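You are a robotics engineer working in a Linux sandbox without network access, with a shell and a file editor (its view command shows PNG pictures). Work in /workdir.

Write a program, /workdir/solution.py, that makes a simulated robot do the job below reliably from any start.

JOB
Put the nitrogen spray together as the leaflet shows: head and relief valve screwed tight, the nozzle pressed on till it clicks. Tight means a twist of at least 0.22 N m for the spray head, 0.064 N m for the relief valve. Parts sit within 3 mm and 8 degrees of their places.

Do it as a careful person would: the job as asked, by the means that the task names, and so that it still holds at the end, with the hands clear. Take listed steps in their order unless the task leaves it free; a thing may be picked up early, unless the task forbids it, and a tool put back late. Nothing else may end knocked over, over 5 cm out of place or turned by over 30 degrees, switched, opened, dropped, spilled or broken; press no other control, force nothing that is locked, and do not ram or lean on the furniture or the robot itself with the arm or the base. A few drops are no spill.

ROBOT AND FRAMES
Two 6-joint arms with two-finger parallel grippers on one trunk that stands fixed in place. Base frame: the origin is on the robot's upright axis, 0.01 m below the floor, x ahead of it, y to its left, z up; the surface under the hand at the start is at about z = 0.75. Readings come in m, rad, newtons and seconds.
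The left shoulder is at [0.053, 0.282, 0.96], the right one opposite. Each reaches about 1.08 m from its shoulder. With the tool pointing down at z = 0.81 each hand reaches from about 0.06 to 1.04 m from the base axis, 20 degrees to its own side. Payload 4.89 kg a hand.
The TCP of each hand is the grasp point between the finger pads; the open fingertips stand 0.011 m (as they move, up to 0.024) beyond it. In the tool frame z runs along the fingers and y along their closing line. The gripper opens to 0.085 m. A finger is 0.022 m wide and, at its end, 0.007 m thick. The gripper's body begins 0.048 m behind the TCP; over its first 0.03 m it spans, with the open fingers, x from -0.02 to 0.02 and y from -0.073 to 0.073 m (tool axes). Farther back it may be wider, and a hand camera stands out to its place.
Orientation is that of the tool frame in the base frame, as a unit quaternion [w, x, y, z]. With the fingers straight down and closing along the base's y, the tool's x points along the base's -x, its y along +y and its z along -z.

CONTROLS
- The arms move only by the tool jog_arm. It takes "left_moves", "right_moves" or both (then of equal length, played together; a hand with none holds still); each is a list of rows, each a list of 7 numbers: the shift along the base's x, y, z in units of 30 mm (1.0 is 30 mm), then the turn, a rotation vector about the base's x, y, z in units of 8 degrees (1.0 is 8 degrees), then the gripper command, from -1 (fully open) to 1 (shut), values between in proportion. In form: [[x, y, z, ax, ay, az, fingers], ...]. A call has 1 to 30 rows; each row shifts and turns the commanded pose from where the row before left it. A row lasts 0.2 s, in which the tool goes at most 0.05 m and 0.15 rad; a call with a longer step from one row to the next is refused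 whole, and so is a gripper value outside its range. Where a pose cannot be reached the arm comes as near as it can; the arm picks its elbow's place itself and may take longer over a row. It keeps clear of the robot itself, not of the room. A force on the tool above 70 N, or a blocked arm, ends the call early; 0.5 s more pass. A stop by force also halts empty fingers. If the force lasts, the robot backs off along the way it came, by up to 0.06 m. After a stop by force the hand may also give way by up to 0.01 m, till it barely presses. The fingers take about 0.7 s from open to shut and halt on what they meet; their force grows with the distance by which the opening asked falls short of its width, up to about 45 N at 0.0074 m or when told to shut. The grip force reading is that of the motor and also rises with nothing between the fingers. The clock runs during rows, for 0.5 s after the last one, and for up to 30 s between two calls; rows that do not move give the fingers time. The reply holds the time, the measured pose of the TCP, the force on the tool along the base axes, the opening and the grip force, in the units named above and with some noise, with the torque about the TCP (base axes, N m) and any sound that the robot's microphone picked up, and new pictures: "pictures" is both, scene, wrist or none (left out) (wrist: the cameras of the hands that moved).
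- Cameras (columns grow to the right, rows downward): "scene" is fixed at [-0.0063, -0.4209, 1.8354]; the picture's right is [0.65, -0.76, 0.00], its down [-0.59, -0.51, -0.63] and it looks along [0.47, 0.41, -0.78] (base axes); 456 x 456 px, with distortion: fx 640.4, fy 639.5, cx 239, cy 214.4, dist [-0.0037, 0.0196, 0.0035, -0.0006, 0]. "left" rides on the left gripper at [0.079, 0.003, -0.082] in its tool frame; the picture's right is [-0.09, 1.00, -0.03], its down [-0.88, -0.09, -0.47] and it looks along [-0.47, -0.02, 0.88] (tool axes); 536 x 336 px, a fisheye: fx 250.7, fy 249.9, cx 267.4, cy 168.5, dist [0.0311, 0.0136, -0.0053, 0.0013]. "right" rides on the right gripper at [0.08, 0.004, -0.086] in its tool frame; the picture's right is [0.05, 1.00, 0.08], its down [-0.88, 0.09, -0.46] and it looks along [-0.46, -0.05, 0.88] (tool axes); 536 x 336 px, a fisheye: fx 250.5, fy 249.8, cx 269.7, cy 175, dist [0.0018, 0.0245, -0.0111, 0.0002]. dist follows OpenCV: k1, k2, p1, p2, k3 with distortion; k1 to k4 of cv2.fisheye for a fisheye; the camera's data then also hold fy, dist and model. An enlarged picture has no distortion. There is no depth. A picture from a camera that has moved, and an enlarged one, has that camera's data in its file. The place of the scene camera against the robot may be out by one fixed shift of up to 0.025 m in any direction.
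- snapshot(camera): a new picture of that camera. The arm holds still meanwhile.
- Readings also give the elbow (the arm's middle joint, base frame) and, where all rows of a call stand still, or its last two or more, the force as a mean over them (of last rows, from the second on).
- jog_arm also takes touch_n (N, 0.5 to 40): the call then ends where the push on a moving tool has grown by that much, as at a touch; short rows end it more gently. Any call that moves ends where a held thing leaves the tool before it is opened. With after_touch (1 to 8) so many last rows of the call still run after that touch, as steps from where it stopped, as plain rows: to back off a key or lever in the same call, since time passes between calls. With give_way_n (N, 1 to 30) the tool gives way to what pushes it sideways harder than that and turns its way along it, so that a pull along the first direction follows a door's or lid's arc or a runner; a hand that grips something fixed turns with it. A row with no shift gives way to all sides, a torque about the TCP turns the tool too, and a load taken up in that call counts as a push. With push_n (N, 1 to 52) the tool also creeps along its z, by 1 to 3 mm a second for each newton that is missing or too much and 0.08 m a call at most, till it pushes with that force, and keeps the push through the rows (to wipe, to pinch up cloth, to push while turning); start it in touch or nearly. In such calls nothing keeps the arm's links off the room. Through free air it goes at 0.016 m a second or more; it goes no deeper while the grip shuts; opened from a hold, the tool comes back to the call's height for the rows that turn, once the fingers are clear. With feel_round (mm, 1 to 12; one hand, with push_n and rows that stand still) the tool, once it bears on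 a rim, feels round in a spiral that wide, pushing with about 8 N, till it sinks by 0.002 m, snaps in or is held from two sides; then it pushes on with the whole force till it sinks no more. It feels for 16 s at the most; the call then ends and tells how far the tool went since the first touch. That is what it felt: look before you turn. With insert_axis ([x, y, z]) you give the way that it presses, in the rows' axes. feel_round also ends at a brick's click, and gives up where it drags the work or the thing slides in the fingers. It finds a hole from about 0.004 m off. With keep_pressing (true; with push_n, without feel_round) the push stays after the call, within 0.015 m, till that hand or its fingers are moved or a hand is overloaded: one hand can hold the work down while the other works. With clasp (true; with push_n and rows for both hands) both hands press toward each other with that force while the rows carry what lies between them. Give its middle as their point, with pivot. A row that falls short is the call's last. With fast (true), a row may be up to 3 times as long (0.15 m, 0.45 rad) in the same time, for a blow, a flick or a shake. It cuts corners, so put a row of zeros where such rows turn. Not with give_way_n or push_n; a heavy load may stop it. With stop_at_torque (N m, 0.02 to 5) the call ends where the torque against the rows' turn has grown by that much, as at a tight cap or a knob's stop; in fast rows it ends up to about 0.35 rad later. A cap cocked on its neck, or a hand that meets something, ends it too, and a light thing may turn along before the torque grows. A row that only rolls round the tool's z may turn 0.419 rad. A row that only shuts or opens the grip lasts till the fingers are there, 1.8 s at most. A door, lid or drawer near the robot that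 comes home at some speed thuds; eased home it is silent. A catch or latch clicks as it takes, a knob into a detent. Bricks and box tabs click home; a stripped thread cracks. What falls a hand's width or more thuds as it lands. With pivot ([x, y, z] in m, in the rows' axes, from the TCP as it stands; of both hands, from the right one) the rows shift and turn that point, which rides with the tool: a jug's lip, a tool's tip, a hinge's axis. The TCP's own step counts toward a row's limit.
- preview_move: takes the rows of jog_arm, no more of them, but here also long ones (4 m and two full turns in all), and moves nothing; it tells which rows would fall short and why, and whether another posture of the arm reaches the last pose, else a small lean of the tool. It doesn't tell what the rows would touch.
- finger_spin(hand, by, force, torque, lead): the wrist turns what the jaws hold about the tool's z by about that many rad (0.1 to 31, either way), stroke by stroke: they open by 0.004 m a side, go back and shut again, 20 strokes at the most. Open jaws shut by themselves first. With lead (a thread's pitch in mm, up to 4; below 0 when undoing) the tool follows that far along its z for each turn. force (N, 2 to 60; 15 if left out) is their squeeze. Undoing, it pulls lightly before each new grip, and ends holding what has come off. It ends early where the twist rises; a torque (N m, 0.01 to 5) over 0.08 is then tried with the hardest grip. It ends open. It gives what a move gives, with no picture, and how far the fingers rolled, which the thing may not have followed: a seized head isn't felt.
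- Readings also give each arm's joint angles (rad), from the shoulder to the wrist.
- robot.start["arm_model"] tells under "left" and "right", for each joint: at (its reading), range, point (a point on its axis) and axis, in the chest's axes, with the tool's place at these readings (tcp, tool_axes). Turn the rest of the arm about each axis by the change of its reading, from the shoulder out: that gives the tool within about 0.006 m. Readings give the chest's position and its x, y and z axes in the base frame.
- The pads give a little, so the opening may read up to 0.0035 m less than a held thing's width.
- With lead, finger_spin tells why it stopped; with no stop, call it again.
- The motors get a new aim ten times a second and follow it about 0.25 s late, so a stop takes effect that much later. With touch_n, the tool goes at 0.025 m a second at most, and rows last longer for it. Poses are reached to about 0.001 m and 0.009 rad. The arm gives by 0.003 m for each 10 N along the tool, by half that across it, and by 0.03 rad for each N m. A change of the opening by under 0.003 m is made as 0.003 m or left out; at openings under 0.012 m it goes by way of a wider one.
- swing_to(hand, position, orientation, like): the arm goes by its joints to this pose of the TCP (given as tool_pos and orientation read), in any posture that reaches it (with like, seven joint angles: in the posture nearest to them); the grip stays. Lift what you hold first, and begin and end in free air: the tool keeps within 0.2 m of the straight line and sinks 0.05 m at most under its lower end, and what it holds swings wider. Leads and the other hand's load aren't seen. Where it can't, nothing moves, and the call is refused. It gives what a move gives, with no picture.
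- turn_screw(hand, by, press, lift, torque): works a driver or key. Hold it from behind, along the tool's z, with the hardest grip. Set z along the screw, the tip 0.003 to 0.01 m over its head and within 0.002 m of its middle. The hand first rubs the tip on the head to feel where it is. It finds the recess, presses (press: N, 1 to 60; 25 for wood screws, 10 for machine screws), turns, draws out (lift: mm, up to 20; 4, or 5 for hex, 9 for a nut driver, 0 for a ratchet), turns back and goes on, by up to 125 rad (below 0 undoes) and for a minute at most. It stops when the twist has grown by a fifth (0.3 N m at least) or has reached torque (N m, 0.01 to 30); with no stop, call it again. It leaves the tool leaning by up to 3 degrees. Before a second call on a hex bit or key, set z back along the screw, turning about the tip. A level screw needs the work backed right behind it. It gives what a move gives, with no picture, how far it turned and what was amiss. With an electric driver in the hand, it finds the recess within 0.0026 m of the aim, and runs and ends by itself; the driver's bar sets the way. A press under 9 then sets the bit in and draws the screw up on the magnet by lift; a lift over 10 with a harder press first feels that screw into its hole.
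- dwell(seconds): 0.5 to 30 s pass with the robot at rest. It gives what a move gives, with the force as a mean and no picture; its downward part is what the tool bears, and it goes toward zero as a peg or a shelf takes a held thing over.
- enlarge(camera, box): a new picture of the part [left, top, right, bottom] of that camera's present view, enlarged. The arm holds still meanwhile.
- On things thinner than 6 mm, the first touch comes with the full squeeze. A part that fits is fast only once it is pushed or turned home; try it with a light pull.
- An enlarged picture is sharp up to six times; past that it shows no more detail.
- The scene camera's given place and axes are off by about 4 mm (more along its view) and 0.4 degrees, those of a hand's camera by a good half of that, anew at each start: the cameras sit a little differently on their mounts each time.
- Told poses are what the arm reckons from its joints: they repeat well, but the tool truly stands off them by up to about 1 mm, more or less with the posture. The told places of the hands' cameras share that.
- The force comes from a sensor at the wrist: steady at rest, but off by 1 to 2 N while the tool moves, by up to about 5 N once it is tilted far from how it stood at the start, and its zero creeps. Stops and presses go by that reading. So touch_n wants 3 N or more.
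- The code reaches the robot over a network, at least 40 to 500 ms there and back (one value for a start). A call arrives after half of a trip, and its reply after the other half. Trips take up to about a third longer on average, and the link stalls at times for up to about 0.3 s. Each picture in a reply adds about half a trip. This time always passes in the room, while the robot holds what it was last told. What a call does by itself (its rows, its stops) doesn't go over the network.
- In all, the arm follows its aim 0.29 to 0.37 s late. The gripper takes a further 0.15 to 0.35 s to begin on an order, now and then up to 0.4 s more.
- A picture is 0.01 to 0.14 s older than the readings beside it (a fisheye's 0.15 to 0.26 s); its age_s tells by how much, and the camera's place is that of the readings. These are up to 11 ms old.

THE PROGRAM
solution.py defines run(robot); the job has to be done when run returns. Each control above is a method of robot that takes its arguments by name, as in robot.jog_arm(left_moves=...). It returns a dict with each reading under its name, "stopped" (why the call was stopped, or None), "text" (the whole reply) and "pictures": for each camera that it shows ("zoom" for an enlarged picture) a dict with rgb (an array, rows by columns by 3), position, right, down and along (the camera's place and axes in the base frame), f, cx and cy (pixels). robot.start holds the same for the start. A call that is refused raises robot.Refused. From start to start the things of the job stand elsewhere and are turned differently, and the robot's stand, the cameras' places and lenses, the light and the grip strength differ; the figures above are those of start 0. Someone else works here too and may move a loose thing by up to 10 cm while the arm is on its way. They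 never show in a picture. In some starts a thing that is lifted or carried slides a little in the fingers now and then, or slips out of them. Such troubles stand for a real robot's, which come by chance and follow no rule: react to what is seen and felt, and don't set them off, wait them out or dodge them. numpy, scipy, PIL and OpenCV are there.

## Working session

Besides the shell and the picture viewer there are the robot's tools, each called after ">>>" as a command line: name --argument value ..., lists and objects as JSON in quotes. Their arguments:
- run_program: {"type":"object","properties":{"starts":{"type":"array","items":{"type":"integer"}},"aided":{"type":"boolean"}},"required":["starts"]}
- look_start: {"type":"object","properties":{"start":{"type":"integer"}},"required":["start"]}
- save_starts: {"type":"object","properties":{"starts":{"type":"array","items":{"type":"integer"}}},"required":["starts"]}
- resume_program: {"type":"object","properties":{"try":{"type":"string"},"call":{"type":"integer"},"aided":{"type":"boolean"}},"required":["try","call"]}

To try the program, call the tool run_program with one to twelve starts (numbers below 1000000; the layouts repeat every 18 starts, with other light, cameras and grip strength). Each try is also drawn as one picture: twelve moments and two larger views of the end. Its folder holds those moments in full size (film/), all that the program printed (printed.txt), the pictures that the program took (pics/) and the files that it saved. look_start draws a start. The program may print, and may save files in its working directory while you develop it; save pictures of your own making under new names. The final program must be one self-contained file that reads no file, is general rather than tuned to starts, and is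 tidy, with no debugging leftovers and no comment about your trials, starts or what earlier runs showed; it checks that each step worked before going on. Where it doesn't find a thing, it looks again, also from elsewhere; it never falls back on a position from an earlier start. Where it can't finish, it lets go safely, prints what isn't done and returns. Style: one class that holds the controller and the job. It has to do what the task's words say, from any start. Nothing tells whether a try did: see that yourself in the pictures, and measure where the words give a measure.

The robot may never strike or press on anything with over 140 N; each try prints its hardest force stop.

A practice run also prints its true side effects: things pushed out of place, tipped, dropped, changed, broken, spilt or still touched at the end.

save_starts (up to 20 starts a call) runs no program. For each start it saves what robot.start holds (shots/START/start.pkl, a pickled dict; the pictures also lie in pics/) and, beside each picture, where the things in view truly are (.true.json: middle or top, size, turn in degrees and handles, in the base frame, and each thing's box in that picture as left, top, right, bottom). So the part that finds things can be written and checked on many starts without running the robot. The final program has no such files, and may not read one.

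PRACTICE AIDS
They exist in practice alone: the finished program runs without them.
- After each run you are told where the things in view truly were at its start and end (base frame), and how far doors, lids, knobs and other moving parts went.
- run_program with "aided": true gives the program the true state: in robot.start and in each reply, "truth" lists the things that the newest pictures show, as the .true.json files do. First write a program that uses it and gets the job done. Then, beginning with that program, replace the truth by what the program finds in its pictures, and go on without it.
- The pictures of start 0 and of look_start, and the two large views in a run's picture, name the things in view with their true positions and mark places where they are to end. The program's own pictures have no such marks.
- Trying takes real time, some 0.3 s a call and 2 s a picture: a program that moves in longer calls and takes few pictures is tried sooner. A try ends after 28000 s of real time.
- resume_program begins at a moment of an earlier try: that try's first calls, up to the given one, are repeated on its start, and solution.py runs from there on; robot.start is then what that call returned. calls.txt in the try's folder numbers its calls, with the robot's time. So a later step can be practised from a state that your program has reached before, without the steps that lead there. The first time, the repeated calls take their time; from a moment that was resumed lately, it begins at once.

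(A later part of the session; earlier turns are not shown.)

```bash
cd /workdir; ls; ls dev; wc -l dev/m[0-9].py; cat dev/t16.py; cat dev/mk.sh
```

```text
__pycache__
dev
pics
runs
shots
solution.py
start0
view
H.pkl
aimev.py
bak1
bak2
bak3
bak4
bak5
cal.pkl
chk.py
cramp.py
curve.py
dbg.py
ed.py
far.py
final_047.py
foot.py
go.sh
m0.py
m1.py
m2.py
m3.py
m4.py
m5.py
m9.py
map.py
mc.py
mk.sh
o.sh
off.py
old
pose.pkl
pose_true.pkl
show.py
spill.py
t1.py
t10.py
t11.py
t12.py
t13.py
t14.py
t15.py
t16.py
t2.py
t3.py
t4.py
t5.py
t6.py
t7.py
t8.py
t9.py
tile.py
  268 dev/m0.py
  290 dev/m1.py
  272 dev/m2.py
  241 dev/m3.py
  487 dev/m4.py
  166 dev/m5.py
    4 dev/m9.py
 1728 total

class Foot(Debug):
    def plant(s,name,u):
        C=[c for c in s.pinches(name) if c[1][2,2]<-.95 and abs(c[1][:3,1]@s.poses[name][:3,2])<.3 and abs(placed(inv(c[1]),s.middle(name,s.poses[name]))[0])<.003]
        for hand,pose,opening in C[:4]:
            if s.hover(hand,pose,opening): break
        else: return False
        if not (s.lower_to(hand,pose) and s.grip(hand,0)>.001 and not s.rise(hand,.03)): s.let_go(hand,opening); s.look_again(name); return False
        hold=inv(pose)@s.poses[name]; s.solids.pop(name)
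        n,al=s.leaflet[0],s.leaflet[1,:3]; mid=(s.leaflet[1,3]-s.leaflet[2,3])/2; nh=unit(n[:3]*(1-Z)); z=pose[2,3]-s.pad_height(pose[None],0)[0]-s.floor+s.height(pose[:3,3]*(1-Z)+s.floor*Z)
        G=[]
        for uu in np.linspace(-.13,.13,7):
          for a in radians([u,u+180,-u,180-u]):
            p=al*(mid+uu)+(s.floor-.008)*Z; p=p-(p@n[:3]-n[3])*nh/norm(n[:2])
            P=pose_of(p+np.arange(0,.03,.002)[:,None]*nh+(z+.003)*Z,turned(np.cross(nh,Z)*-.2)@axes_of(-Z,heading(bearing(nh)+a)))
            P=shifted(P,(.002-s.pad_height(P,s.width(hand)+.005))[:,None]*Z)
            ok=np.min([s.elbow_room(hand,shifted(P,l*Z),s.width(hand)+.005) for l in (0,.05)],0)>0
            if ok.any(): G.append((ok.argmax()+s.random.uniform(0,3),P[ok.argmax()]))
        done=False
        for _,g in sorted(G,key=lambda g:g[0])[:5]:
            if s.travel(hand,shifted(g,.05*Z)): s.move(hand,g,step=.004,touch_n=3); done=True; break
        if not done: s.rise(hand,-.03,step=.003,touch_n=4)
        s.note(name,s.tool(hand)@hold); s.let_go(hand,s.width(hand)+.006); s.look_again(name)
        if done and name in s.solids:
            m=s.middle(name,s.poses[name]); r=s.metres(9.2 if name=='valve' else 6.3); by=(m@n[:3]-n[3]+.002-r)/norm(n[:2])
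            C=[]
            for sg in (1,-1):
                P=pose_of(m+.035*nh,turned(np.cross(nh,Z)*-.15)@axes_of(-Z,sg*al))@pose_of(-finger_length(0)*Z); sh=-(.035-r-.008+by-.002)*nh
                P=shifted(P,(.0025-min(s.pad_height(P[None],0)[0],s.pad_height(shifted(P,sh)[None],0)[0]))*Z)
                for h in s.nearer_first(m):
                    if s.elbow_room(h,shifted(P,np.array([0*Z,.05*Z,sh,sh+.05*Z])),0,[name]).min()>0: C.append((h,P,sh))
            s.shoves=lambda n:C; s.p('  PUSH',len(C),s.shove(name)); del s.shoves
            s.note(name,shifted(s.poses[name],m-by*nh-s.middle(name,s.poses[name]))); s.look_again(name)
        return done
    def fit_part(s,n):
        if n!='ring': return
        s.random=np.random.default_rng(int(s.scale*1e6))
        for name,u,force in (('valve',45,False),('nozzle',70,True),('valve',20,True),('nozzle',30,False)):
            if name not in s.solids: s.search(name)
            s.p('PLANT',name,s.plant(name,u),'gap',mm(s.gap(s.middle(name,s.poses[name]),s.solids)))
            for attempt in range(4):
                if name not in s.solids: s.search(name)
                ways=s.grasps(name,s.poses[name])
                if len(ways)<4: ways=s.grasps(name,s.poses[name],0,range(-40,41,10),-.003)
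                s.p('  WAYS',len(ways))
                if attempt and len(ways)>=4: s.p('FREE',name); break
                way=None if force and not attempt else next((w for w in ways[:4] if s.hover(w.hand,s.poses[name]@w.hold,w.opening)),None)
                if way is None: s.dislodge(name,attempt)
                elif s.pick(name,way): s.put_down(way.hand)
                s.look_again(name)
def run(robot):
    s=Foot(robot)
    s.assemble()
    s.p('END cpu %.0f'%time.process_time())
#!/bin/bash
cd /workdir; cat dev/m[0-8].py dev/dbg.py - > solution.py; python3 -m py_compile solution.py
```

```bash
cd /workdir/dev; cat m0.py m1.py
```

```text
"""Assembles the nitrogen spray: sealing ring, dip tube, head, relief valve, nozzle."""

import heapq
import itertools
from types import SimpleNamespace as Record

import cv2
import numpy as np
from numpy import pi, radians
from numpy.linalg import inv
from scipy import ndimage
from scipy.optimize import least_squares
from scipy.spatial import ConvexHull, KDTree
from scipy.spatial.transform import Rotation

X, Y, Z = np.eye(3)
PARTS = ("ring", "tube", "head", "valve", "nozzle")  # in the leaflet's order
HANDS = ("left", "right")
OTHER = {"left": "right", "right": "left"}
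WIDE_OPEN = 0.085
HALF_FINGER = 0.011
PAD_SPHERES = 40
ARM_GIVE = 0.00055  # m by which the aim has to lead the tool for each N of push
TIGHTENING_STEP = radians(2)
TORQUE_NOISE = 0.04  # N m by which a single reading may be too high
LEAFLET_WIDTH, LEAFLET_HEIGHT = 0.42, 0.265
SPOUT_ROOT, SPOUT_AXIS = np.array([[3.9, 0, 35.2], [0.948, 0, 0.317]])  # on the nozzle, mm
RING_WALL = 22.3  # mm from its middle
LONGEST_SLIDE = 0.027  # m by which a carried part may come to hang lower in the fingers
GOOD_MATCH = 0.42  # share of a thing's outline that has to lie on edges of the pictures

# Motions that a fit may use: rows of a shift and a turn, in base axes.
ANY_WAY = np.eye(6)
SHIFT, SLIDE, SLIDE_AND_TURN, UPRIGHT = (ANY_WAY[rows] for rows in ([0, 1, 2], [0, 1], [0, 1, 5], [0, 1, 2, 5]))


def norm(v):
    return np.sqrt(dot(v, v))


def dot(a, b):
    return np.einsum("...i,...i", a, b)


def unit(v):
    return v / np.maximum(norm(v), 1e-12)[..., None]


def heading(angle):
    return np.stack([np.cos(angle), np.sin(angle), np.zeros_like(angle, float)], axis=-1)


def angles(count):
    return np.arange(count) * 2 * pi / count


def bearing(v):
    return np.arctan2(v[..., 1], v[..., 0])


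def wrap(angle):
    return (angle + pi) % (2 * pi) - pi


def directions(count, rises):
    """Straight up, and count directions all round for each angle over the horizon, in degrees."""
    return np.vstack([Z, *[np.cos(rise) * heading(angles(count)) + np.sin(rise) * Z for rise in radians(rises)]])


def turned(vector):
    return Rotation.from_rotvec(vector).as_matrix()


def turn_between(a, b):
    """Rotation vector, in base axes, that takes pose a to pose b."""
    return Rotation.from_matrix(b[..., :3, :3] @ np.swapaxes(a[..., :3, :3], -1, -2)).as_rotvec()


def pose_of(place=np.zeros(3), axes=np.eye(3)):
    """4 x 4 pose, or a stack of them."""
    place = np.asarray(place, float)
    pose = np.zeros(np.broadcast_shapes(place.shape[:-1], axes.shape[:-2]) + (4, 4))
    pose[..., :3, :3], pose[..., :3, 3], pose[..., 3, 3] = axes, place, 1
    return pose


def camera_pose(picture):
    return pose_of(picture["position"], np.array([picture[axis] for axis in ("right", "down", "along")]).T)


def axes_of(z, x):
    """Axes with the given z, and x as near to the given x as may be."""
    z, x = np.broadcast_arrays(unit(z), x)
    y = unit(np.cross(z, x))
    return np.stack([np.cross(y, z), y, z], axis=-1)


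def shifted(pose, shift):
    return pose_of(pose[..., :3, 3] + shift, pose[..., :3, :3])


def spun(pose, angle):
    """The pose turned about its own z."""
    return pose @ pose_of(axes=turned(np.multiply.outer(angle, Z)))


def placed(pose, points):
    """A point, or rows of points, of the pose's frame in the base frame."""
    if np.ndim(points) == 1:
        return pose[..., :3, :3] @ points + pose[..., :3, 3]
    return points @ np.swapaxes(pose[..., :3, :3], -1, -2) + pose[..., None, :3, 3]


def grid(low, high, step):
    return np.stack(np.meshgrid(*[np.arange(a, b, step) for a, b in zip(low, high)], indexing="ij"), axis=-1)


def cylinder_gap(points, start, end, radius):
    """Signed distance of points from a flat-ended cylinder."""
    length, off = norm(end - start), points - (start + end) / 2
    along = off @ (end - start) / length
    out = np.sqrt(np.abs(dot(off, off) - along ** 2)) - radius
    along = np.abs(along) - length / 2
    return np.where((out > 0) & (along > 0), np.sqrt(out ** 2 + along ** 2), np.maximum(out, along))


def hidden_by(faces, eye, points):
    """Whether a convex body lies between the eye and each point."""
    a, b = faces[:, :3] @ eye + faces[:, 3] - 0.0003, points @ faces[:, :3].T + faces[:, 3] - 0.0003
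    share = a / (a - b + 1e-12)
    return np.where(b < a, share, 0).max(axis=1) < np.minimum(np.where(b > a, share, 1).min(axis=1), 1)


def sample(image, pixels):
    return cv2.remap(image, np.float32(pixels), None, cv2.INTER_LINEAR, borderMode=cv2.BORDER_REPLICATE)


def finger_length(opening):
    """How far the fingertips stand beyond the TCP."""
    return np.interp(opening, [0, 0.008, 0.02, 0.04, 0.06, 0.085], [0.0238, 0.0242, 0.0239, 0.0223, 0.0187, 0.0106])


def hand_spheres(opening):
    """Gripper and camera as rows of x, y, z, radius in the tool frame; the first PAD_SPHERES are the pads."""
    half, tip = opening / 2, finger_length(opening)
    swing = np.interp(opening, [0, WIDE_OPEN], [0.68, -0.12])
    knuckle = np.array([0.0306 + 0.0317 * np.cos(swing), -0.084 + 0.0317 * np.sin(swing)])
    outer, inner = np.array([half + 0.0253, tip - 0.051]), np.array([half + 0.0078, tip - 0.045])
    quarter = [(x, half + y, tip - 0.0005, 0.0005) for x in (0.0035, 0.0105) for y in (0.0005, 0.0065)]
    quarter += [(x, half + 0.0035, tip - back, 0.0037) for x in (0.0025, 0.0073) for back in (0.0037, 0.010)]
    quarter += [(0.006, half + r, tip - back, r) for back, r in ((0.018, 0.0055), (0.029, 0.0065))]
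    quarter += [(0.006, *p, 0.008) for p in np.linspace(outer, knuckle, 4)]
    quarter += [(0.012, *p, 0.008) for p in np.linspace(inner, (0.0127, -0.077), 4)[:3]]
    spheres = [(i * x, j * y, z, r) for x, y, z, r in quarter for i in (1, -1) for j in (1, -1)]
    spheres += [(0, y, -0.085, 0.029) for y in (0.017, -0.017)]
    spheres += [(0, 0, -0.104, 0.042), (0, 0, -0.13, 0.043), (-0.036, 0, -0.125, 0.02)]
    spheres += [(0.055, 0, -0.112, 0.017), (0.085, 0, -0.096, 0.025)]
    return np.array(spheres)


def hand_boxes(opening):
    """Corners of boxes, in the tool frame, that cover the gripper in a picture."""
    half, tip = 500 * opening, 1000 * finger_length(opening)
    boxes = [box((-42, 42), (-45, 45), (-140, -78)), box((-21, 21), (-45, 45), (-80, -62))]
    for side in (1, -1):
        boxes += [np.vstack([box((-11.5, 11.5), (side * (half - 0.3), side * (half + thick)), (z,))
                             for z, thick in ((tip + 0.5, 8), (tip - 45, 17))]),
                  box((-21, 21), (side * (half + 1), side * (half + 45)), (-85, tip - 37))]
    return boxes


def lathe(*profile, foot=(0, 0, 0), axis=Z):
    """Points of a round body, from (radius, height) pairs; all in mm."""
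    around = heading(angles(48)) @ axes_of(axis, Y).T
    return np.vstack([foot + radius * around + height * axis for radius, height in profile]) / 1000


def box(xs, ys, zs):
    return np.array(list(itertools.product(xs, ys, zs))) / 1000


def piece(points, tint=None, outlined=True):
    """A convex piece of a thing, the colour that sets it off from its ground, and whether its outline shows."""
    solid = np.ptp(points, axis=0).min() > 0
    faces = np.unique(ConvexHull(points).equations.round(6), axis=0) if solid else None
    return Record(points=points, faces=faces, tint=tint, outlined=outlined)


def post(radius, low, high, x=0, y=0):
    return (x, y, low), (x, y, high), radius


def handle(width, front, tilts=(-40, -25, -12, 0, 12, 24, 35, 48, 58, 75, 90), kind="across", early=0, to_mount=False):
    """A place to grip a part by; in mm and degrees.

    front is the height of the fingertips on the part, tilts are those of the fingers from square to its axis,
    and early is how far over its seat it has to be let go, if it can be mounted in this grip.
    """
    return Record(width=width, front=front, tilts=tilts, kind=kind, early=early, to_mount=to_mount)


DRAWN_BACK = pose_of(-0.04 * Z)

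# The things at full size, in mm, each upright on its own origin.
#   pieces: what the cameras see; bulk: cylinders to keep clear of; middle: height of its coloured part's middle;
#   span: its largest extent; handles: places to grip it by, the best first;
#   rests: rises of its axis, in degrees, at which it can be put down;
#   seat: the thing it goes on, the place there, the heights at which it is clear above the seat, is about to
#   enter it, sits on it loosely and is home, and the push (N) with which it is set on;
#   crown: how it is gripped from above on its seat: width, height of the fingertips, opening;
#   thread: pitch; push (N) and last torque (N m) for running it down; push for tightening it; the torque that
#           counts as tight, and the firmer one that is aimed at, since a joint may slacken afterwards.
THINGS = {
    "board": Record(
        pieces=[piece(box((-250, 250), (-110, 110), (0,)), "board")],
        bulk=[post(19, 0, 106, -130, 40), post(3.5, 0, 12, 190, -50),
              ((-154, -85, 3), (-154, -16, 3), 4), ((-136, -85, 3), (-136, -16, 3), 4)],
        middle=0),
    "canister": Record(
        pieces=[piece(lathe((10.9, 121)), "dark"), piece(lathe((18, 104), (18, 120.6)), outlined=False),
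                piece(lathe((29, 0), (29, 101), (26, 104)), outlined=False)],
        bulk=[post(34, 0, 9), post(29.5, 0, 103), post(18, 103, 121)],
        middle=121, span=60, handles=[handle(36, 107)]),
    "ring": Record(
        pieces=[piece(lathe((27, 0.2), (27.5, 0.7), (27.5, 4.3), (27, 4.8)), "red")],
        bulk=[post(27.5, 0, 5)],
        middle=2.5, span=55, rests=[90],
        handles=[handle(10.3, 1, kind="wall", early=15, to_mount=True)],
        seat=Record(on="canister", x=0, clear=195, mouth=121, loose=105, home=105, push=3.5)),
    "tube": Record(
        pieces=[piece(lathe((1.7, 0), (2.8, 1), (2.8, 89)), "brass"),
                piece(lathe((6.25, 100.7), (6.25, 115.5)), "brass"),
                piece(lathe((14.8, 98), (14.8, 100.7))), piece(lathe((8.5, 89), (10.35, 91), (10.35, 98)))],
        bulk=[post(2.8, 0, 89), post(10.4, 89, 98), post(14.8, 98, 100.7), post(6.25, 100.7, 116)],
        middle=65, span=116, rests=[7],
        handles=[handle(12.5, 102.5, to_mount=True), *[handle(5.6, front) for front in (63, 40, 17)]],
        seat=Record(on="canister", x=0, clear=135, mouth=32, loose=23, home=23, push=3.5)),
    "head": Record(
        pieces=[piece(lathe((28.2, 0), (28.2, 31.3), (26.7, 32.8)), "dark"),
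                piece(box((-26, 26), (-7.8, 7.8), (33.2, 45.4))),
                piece(lathe((2.9, 45.8), (2.9, 53.3), (2, 54.3), foot=(-18, 0, 0)), "brass"),
                piece(lathe((2.9, 45.8), (2.9, 54.1), (2, 55.1), foot=(18, 0, 0))),
                piece(np.vstack([box((-4.5, 4.5), (7,), (41.7, 42.3)), box((-4.5, 4.5), (37.1,), (51.6, 52.2))]))],
        bulk=[post(28, 0, 33), ((-26, 0, 38), (26, 0, 38), 9), post(3, 45, 55, -18), post(3, 45, 55, 18),
              ((-2.5, 7, 40), (-2.5, 38, 50), 2.3), ((2.5, 7, 40), (2.5, 38, 50), 2.3)],
        middle=18, span=75, rests=[90, 0], handles=[handle(55, 9, to_mount=True)],
        seat=Record(on="canister", x=0, clear=150, mouth=124, loose=116.6, home=111.3, push=3.5),
        crown=(55, 34, 90), thread=Record(pitch=2.5, push=15, snug=0.1, final_push=50, tight=0.22, firm=0.9)),
    "valve": Record(
        pieces=[piece(lathe((8.6, 0), (9.3, 0.7), (9.1, 10), (8.8, 18.8), (5.5, 20.8), (0, 22.3)), "brass"),
                piece(lathe((3.2, -0.35)))],
        bulk=[post(9, 0, 22)],
        middle=10.5, span=24, rests=[0, 90],
        handles=[handle(18, 2, to_mount=True), *[handle(22, front, [0], "endwise") for front in (-11, -17, -5)]],
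        seat=Record(on="head", x=-18, clear=65, mouth=54.3, loose=49, home=45.7, push=3.5),
        crown=(18, 6, 27), thread=Record(pitch=1, push=8, snug=0.06, final_push=11, tight=0.064, firm=0.105)),
    "nozzle": Record(
        pieces=[piece(lathe((5.7, 0), (6.3, 0.6), (6.3, 17.6), (3, 21.8)), "blue"),
                piece(lathe((1.4, 20), (1.4, 30))),
                piece(lathe((1.4, 2), (1.4, 34), foot=SPOUT_ROOT, axis=SPOUT_AXIS))],
        bulk=[post(6.3, 0, 20), post(1.5, 20, 34), ((1, 0, 34), (37, 0, 46), 1.5)],
        middle=10, span=55, rests=[0, 90],
        handles=[handle(12.6, 2, to_mount=True), *[handle(2.8, front, [0], "spout") for front in (2, 9, 16)]],
        seat=Record(on="head", x=18, clear=66, mouth=55.3, loose=52.3, home=45.7, push=14),
        crown=(2.8, 22.8, 20)),
}


class SprayAssembly:
    """Controls both arms and their cameras, and does the job."""

    def __init__(self, robot):
        self.robot = robot
        self.reading = dict(robot.start)
        self.random = np.random.default_rng(0)
        self.arms = {hand: self.measure_arm(hand) for hand in HANDS}
        self.scale = 0.96  # size of the things against THINGS, till it is measured
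        self.poses = {"board": pose_of(0.77 * Z)}
        self.leaflet = np.array([[-1, 0, 0, -0.33], [0, 0, 1, 1.02]])  # till it is found, all room over the table
        self.solids = {}
        self.shapes = {name: thing.pieces for name, thing in THINGS.items()}
        self.fitted = {}  # poses of the parts on the canister, in its frame
        self.news = ""  # sounds and stops since the last part was picked up

    # ---------------------------------------------------------------- what stands where

    def metres(self, millimetres):
        return np.multiply(millimetres, self.scale / 1000)

    @property
    def floor(self):
        return self.poses["board"][2, 3]

    def middle(self, name, pose):
        return placed(pose, self.metres(THINGS[name].middle * Z))

    def focus(self, name, pose):
        """The middle of what shows of a thing: of an upright tube, only its top does."""
        return placed(pose, self.metres(102 * Z)) if name == "tube" and pose[2, 2] > 0.85 else self.middle(name, pose)

    def note(self, name, pose):
        self.poses[name] = pose
        self.solids[name] = [(*placed(pose, self.metres([start, end])), self.metres(radius))
                             for start, end, radius in THINGS[name].bulk]
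        if name == "canister":
            for part, place in self.fitted.items():
                self.note(part, pose @ place)

    def count_as_fitted(self, name, fitted=True):
        """Makes the part one with the canister, for the cameras too, or loose again."""
        self.fitted[name] = inv(self.poses["canister"]) @ self.poses[name]
        if not fitted:
            del self.fitted[name]
        self.shapes["canister"] = THINGS["canister"].pieces + [
            piece(placed(place, self.scale * each.points) / self.scale, each.tint)
            for part, place in self.fitted.items() for each in THINGS[part].pieces if each.faces is not None]

    def spheres(self, name, pose):
        """The thing as rows of x, y, z, radius."""
        rows = []
        for start, end, radius in THINGS[name].bulk:
            size = min(radius, norm(np.subtract(end, start)) / 2)
            inset = size * unit(np.subtract(end, start))
            points = np.linspace(start + inset, end - inset, 2 if size < radius else 6)
            points = points[:, None] + (radius - size) * heading(angles(8 if size < radius else 1))
            rows.append(np.insert(placed(pose, self.metres(points.reshape(-1, 3))), 3, self.metres(size), axis=1))
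        return np.vstack(rows)

    def height(self, points):
        """Distance of points from the board and the table."""
        local = placed(inv(self.poses["board"]), points)
        out, up = norm(np.maximum(abs(local[..., :2]) - self.metres([250, 110]), 0)), local[..., 2]
        return np.where(out > 0, np.minimum(np.hypot(out, np.maximum(up, 0)), up + self.metres(8)), up)

    def gap(self, points, ignore=()):
        """Distance of points from the things that stand on the table."""
        gap = (points @ self.leaflet[:, :3].T - self.leaflet[:, 3]).max(axis=-1)
        for name, cylinders in self.solids.items():
            for cylinder in cylinders if name not in ignore else ():
                gap = np.minimum(gap, cylinder_gap(points, *cylinder))
        return gap

    # ---------------------------------------------------------------- arms

    def measure_arm(self, hand):
        model, picture = self.reading["arm_model"][hand], self.reading["pictures"][hand]
        base, shoulder, _, elbow, forearm_end, knuckle, _ = np.array(model["point"])
        across = np.array(model["axis"][1])
        tcp, along = np.array(model["tcp"]), np.array(model["tool_axes"][2])
        return Record(
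            base=base + self.reading["chest position"], offset=(knuckle - base) @ across,
            upper=norm(np.cross(elbow - shoulder, across)), fore=norm(np.cross(forearm_end - elbow, across)),
            link=norm(np.cross(tcp - knuckle, along)), length=(tcp - knuckle) @ along,
            opening=WIDE_OPEN, held=None, hold=None,
            lens=picture, mount=inv(self.tool(hand)) @ camera_pose(picture), correction=np.eye(4), white=np.ones(3))

    def tool(self, hand):
        w, x, y, z = self.reading[f"{hand}_orientation"]
        return pose_of(self.reading[f"{hand}_tool_pos"], Rotation.from_quat([x, y, z, w]).as_matrix())

    def width(self, hand):
        return self.reading[f"{hand}_gripper_width"]

    def nearer_first(self, point):
        return sorted(HANDS, key=lambda hand: norm(point - self.arms[hand].base))

    def overreach(self, points):
        """By how much points lie too far off for either hand to get there with its fingers straight down."""
        return np.min([np.hypot(np.sqrt(abs(norm(off[..., :2]) ** 2 - arm.offset ** 2)) - arm.link, off[..., 2])
                       - 0.99 * (arm.upper + arm.fore)
                       for arm in self.arms.values() for off in [points + arm.length * Z - arm.base]], axis=0)

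    def posture(self, hand, poses):
        """For a stack of tool poses: the angle left to the nearest limit, the joints, and the arm as spheres."""
        arm = self.arms[hand]
        side = np.sign(arm.offset)
        x, z = poses[:, :3, 0], poses[:, :3, 2]
        centre = poses[:, :3, 3] - arm.length * z
        off = centre - arm.base
        pan = bearing(off) - np.arcsin(np.clip(arm.offset / norm(off[:, :2]), -1, 1))
        ahead, inward = heading(pan), side * heading(pan + pi / 2)
        link = side * unit(np.cross(z, inward))
        knuckle = centre - arm.link * link
        out, up = dot(knuckle - arm.base, ahead), knuckle[:, 2] - arm.base[2]
        fold = np.arccos(np.clip((out ** 2 + up ** 2 - arm.upper ** 2 - arm.fore ** 2)
                                 / (2 * arm.upper * arm.fore), -1, 1))
        lean = np.arctan2(out, up) - np.arctan2(arm.fore * np.sin(fold), arm.upper + arm.fore * np.cos(fold))
        nod = lean + fold + np.arctan2(link[:, 2], dot(link, ahead))
        bend = np.arccos(np.clip(dot(z, inward), -1, 1))
        roll = np.arctan2(dot(np.cross(x, link), z), -dot(x, link))
        slack = np.min([fold - 0.22, 2.6 - fold, 4.55 - nod, 5 * (out - 0.15), np.sin(bend) - 0.3, 2.96 - abs(roll)], 0)

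        elbow = arm.base + arm.upper * (np.sin(lean)[:, None] * ahead + np.cos(lean)[:, None] * Z)
        wide = abs(arm.offset) * inward
        links = [(arm.base + wide, elbow + wide, 0.066, 9), (elbow + 1.25 * wide, elbow, 0.078, 4),
                 (elbow, knuckle - wide, 0.056, 10), (knuckle - 1.2 * wide, knuckle, 0.054, 5),
                 (knuckle - 0.025 * link, centre, 0.054, 4), (centre - 0.025 * z, centre + 0.085 * z, 0.05, 4)]
        points = np.concatenate([np.linspace(a, b, count, axis=1) for a, b, _, count in links], axis=1)
        radii = np.concatenate([[radius] * count for *_, radius, count in links])
        return Record(slack=slack, joints=np.stack([pan, lean, fold, nod, bend, roll], axis=-1), roll=roll,
                      points=points, radii=radii)

    def arm_gap(self, hand, points):
        """Distance of points from an arm as it stands."""
        pose, spheres = self.tool(hand), hand_spheres(self.width(hand))
        arm = self.posture(hand, pose[None])
        centres = np.vstack([arm.points[0], placed(pose, spheres[:, :3])])
        square = dot(points, points)[..., None] - 2 * points @ centres.T + dot(centres, centres)
        return (np.sqrt(np.abs(square)) - np.append(arm.radii, spheres[:, 3])).min(axis=-1)

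    def clearance(self, hand, poses, slack=0.0):
        """Free room round arm, hand and load at each pose of a journey; -1 where it is out of reach."""
        arm, spheres, body = self.arms[hand], hand_spheres(self.width(hand)), self.posture(hand, poses)
        points, radii = [placed(poses, spheres[:, :3]), body.points], [spheres[:, 3], body.radii]
        if arm.held:
            load = self.spheres(arm.held, inv(arm.hold))
            points += [placed(poses, load[:, :3]) - slide * Z for slide in (0, LONGEST_SLIDE)]
            radii += 2 * [load[:, 3]]
        points = np.concatenate(points, axis=1)
        gap = np.min([self.gap(points, [arm.held]), self.height(points), self.arm_gap(OTHER[hand], points) - 0.02], 0)
        return np.where(body.slack > slack, (gap - np.concatenate(radii)).min(axis=1), -1)

    def pad_height(self, poses, opening):
        pads = hand_spheres(opening)[:PAD_SPHERES]
        return (self.height(placed(poses, pads[:, :3])) - pads[:, 3]).min(axis=1)

    def elbow_room(self, hand, poses, opening, ignore=()):
        """Room to spare at each working pose, where the pads may come close to things; below 0 if there is none."""
        spheres, body = hand_spheres(opening), self.posture(hand, poses)
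        points = np.concatenate([placed(poses, spheres[:, :3]), body.points], axis=1)
        radii = np.append(spheres[:, 3], body.radii)
        pad = np.arange(len(radii)) < PAD_SPHERES
        gap, height = self.gap(points, ignore) - radii, self.height(points) - radii
        spare = np.where(pad, 4 * (gap + 0.001), np.minimum(gap, height) - np.where(radii > 0.01, 0.008, 0.0025))
        return np.where((body.slack > 0.06) & (height.min(axis=1) > 0), spare.min(axis=1), -1)

    def effort(self, hand, poses):
        """A measure of how far the arm has to move to each pose."""
        joints = self.posture(hand, np.array([self.tool(hand), *poses])).joints
        return abs(joints[1:] - joints[0]) @ [0.5, 0.3, 0.2, 0.15, 0.25, 0.25]

    def line(self, hand, start, end, step=0.012):
        """Poses along a straight line, rolling the way round that the wrist allows."""
        a, b = start[:3, 2], end[:3, 2]
        swing = unit(np.cross(a, b)) * np.arctan2(norm(np.cross(a, b)), a @ b)
        rest = (turned(swing) @ start[:3, :3]).T @ end[:3, :3]
        wrist = np.diff(self.posture(hand, np.array([start, end])).roll)[0]
        roll = wrist + wrap(bearing(rest[:, 0]) - wrist)
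        shift = end[:3, 3] - start[:3, 3]
        count = int(max(norm(shift), 0.22 * np.hypot(norm(swing), roll)) / step) + 1
        share = np.linspace(0, 1, count + 1)[:, None]
        return spun(pose_of(start[:3, 3] + share * shift, turned(share * swing) @ start[:3, :3]), share[:, 0] * roll)

    def route(self, hand, goal):
        """Corners of a free way to the goal, or None."""
        ends, base = np.array([self.tool(hand), goal]), self.arms[hand].base
        slack = min(self.posture(hand, ends).slack[0] - 0.02, 0)
        room = self.clearance(hand, ends, slack)
        if room[1] < 0.002:
            return None
        nodes = []
        for end in ends:
            nodes += [shifted(end, -0.05 * end[:3, 2])]
            for lift, pull in ((0.04, 0), (0.09, 0), (0.15, 0), (0.22, 0), (0.09, 0.08), (0.2, 0.1), (0.3, 0.2)):
                nodes += list(pose_of(end[:3, 3] + lift * Z + pull * unit(base - end[:3, 3]), ends[:, :3, :3]))
        for _ in range(30):
            place = ends[self.random.integers(2), :3, 3] + self.random.uniform([-0.25, -0.25, 0], [0.1, 0.25, 0.3])
            nodes += [pose_of(place, axes_of(-Z, heading(self.random.uniform(-pi, pi))))]
        nodes = np.array(nodes)
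        nodes = np.concatenate([ends, nodes[self.clearance(hand, nodes) > 0.02]])
        cost = norm(nodes[:, None, :3, 3] - nodes[:, :3, 3]) + 0.03
        cost += 0.1 * np.array([norm(turn_between(node, nodes)) for node in nodes])
        queue, done = [(0, 0, [0])], set()
        while queue:
            _, spent, way = heapq.heappop(queue)
            if way[-1] in done:
                continue
            if len(way) > 1:
                poses = self.line(hand, nodes[way[-2]], nodes[way[-1]])
                from_ends = norm(poses[:, None, :3, 3] - ends[:, :3, 3])
                need = np.minimum((room - 0.002 + 0.1 * from_ends).min(axis=1), 0.018)
                if any((self.clearance(hand, poses[::skip], slack) < need[::skip]).any() for skip in (4, 1)):
                    continue
            if way[-1] == 1:
                return nodes[way[1:]]
            done.add(way[-1])
            for k in set(range(len(nodes))) - done:
                further = spent + cost[way[-1], k]
                heapq.heappush(queue, (further + cost[k, 1], further, way + [k]))
        return None

    def call(self, control, **arguments):
        reply = getattr(self.robot, control)(**arguments)
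        self.reading.update(reply)
        sounds = [line for line in reply["text"].splitlines() if line.startswith("heard")]
        self.news += "".join(sounds) + (reply["stopped"] or "")
        return reply

    def follow(self, hand, poses, rest=1, **options):
        """Jogs through the poses, then stands still for some rows; returns why it stopped early, or ""."""
        poses = [self.tool(hand), *poses]
        poses = np.array(poses + poses[-1:] * rest)
        rows = np.column_stack([np.diff(poses[:, :3, 3], axis=0) / 0.03,
                                turn_between(poses[:-1], poses[1:]) / radians(8),
                                np.full(len(poses) - 1, 1 - 2 * self.arms[hand].opening / WIDE_OPEN)])
        for batch in np.array_split(rows, -(-len(rows) // 30)):
            stopped = self.call("jog_arm", **{f"{hand}_moves": batch.tolist()}, **options)["stopped"]
            if stopped:
                return stopped
        return ""

    def move(self, hand, *corners, step=0.03, **options):
        """Straight lines from corner to corner."""
        corners = [self.tool(hand), *corners]
        poses = np.concatenate([self.line(hand, a, b, step) for a, b in zip(corners, corners[1:])])
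        return self.follow(hand, poses[1:], **options)

    def rise(self, hand, by, **options):
        return self.move(hand, shifted(self.tool(hand), by * Z), **{"step": 0.012, **options})

    def settle(self, hand, goal, within=0.0005):
        for _ in range(6):
            if norm((self.tool(hand) - goal)[:3, 3] * [1, 1, 0.6]) < within or self.move(hand, goal, touch_n=6):
                break

    def travel(self, hand, goal, **options):
        """Goes to the goal by a free way; tells whether it got there."""
        corners = self.route(hand, goal)
        return (corners is not None and not self.move(hand, *corners, **options)
                and norm((self.tool(hand) - goal)[:3, 3]) < 0.015)

    def go_to_best(self, hand, poses, cost):
        """Travels to the cheapest of the poses that is free; returns its index, or None."""
        order, tries = np.argsort(cost), 0
        for first in range(0, len(order), 30):
            batch = order[first:first + 30]
            for index in batch[self.clearance(hand, poses[batch]) > 0.025][:1]:
                if self.travel(hand, poses[index], rest=5):
                    return index
                tries += 1
                if tries == 4:
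                    return None
        return None

    def grip(self, hand, opening):
        self.arms[hand].opening = float(np.clip(opening, 0, WIDE_OPEN))
        self.follow(hand, [])
        return self.width(hand)

    def park(self, hand):
        goal = pose_of([0.55, 0.55 * np.sign(self.arms[hand].base[1]), 1.12], axes_of(-Z, -X))
        return norm((self.tool(hand) - goal)[:3, 3]) < 0.02 or self.travel(hand, goal)

    def make_room(self, hand):
        """Parks the other hand, and this one first if it bars that one's way."""
        if not self.park(OTHER[hand]) and self.park(hand):
            self.park(OTHER[hand])
```

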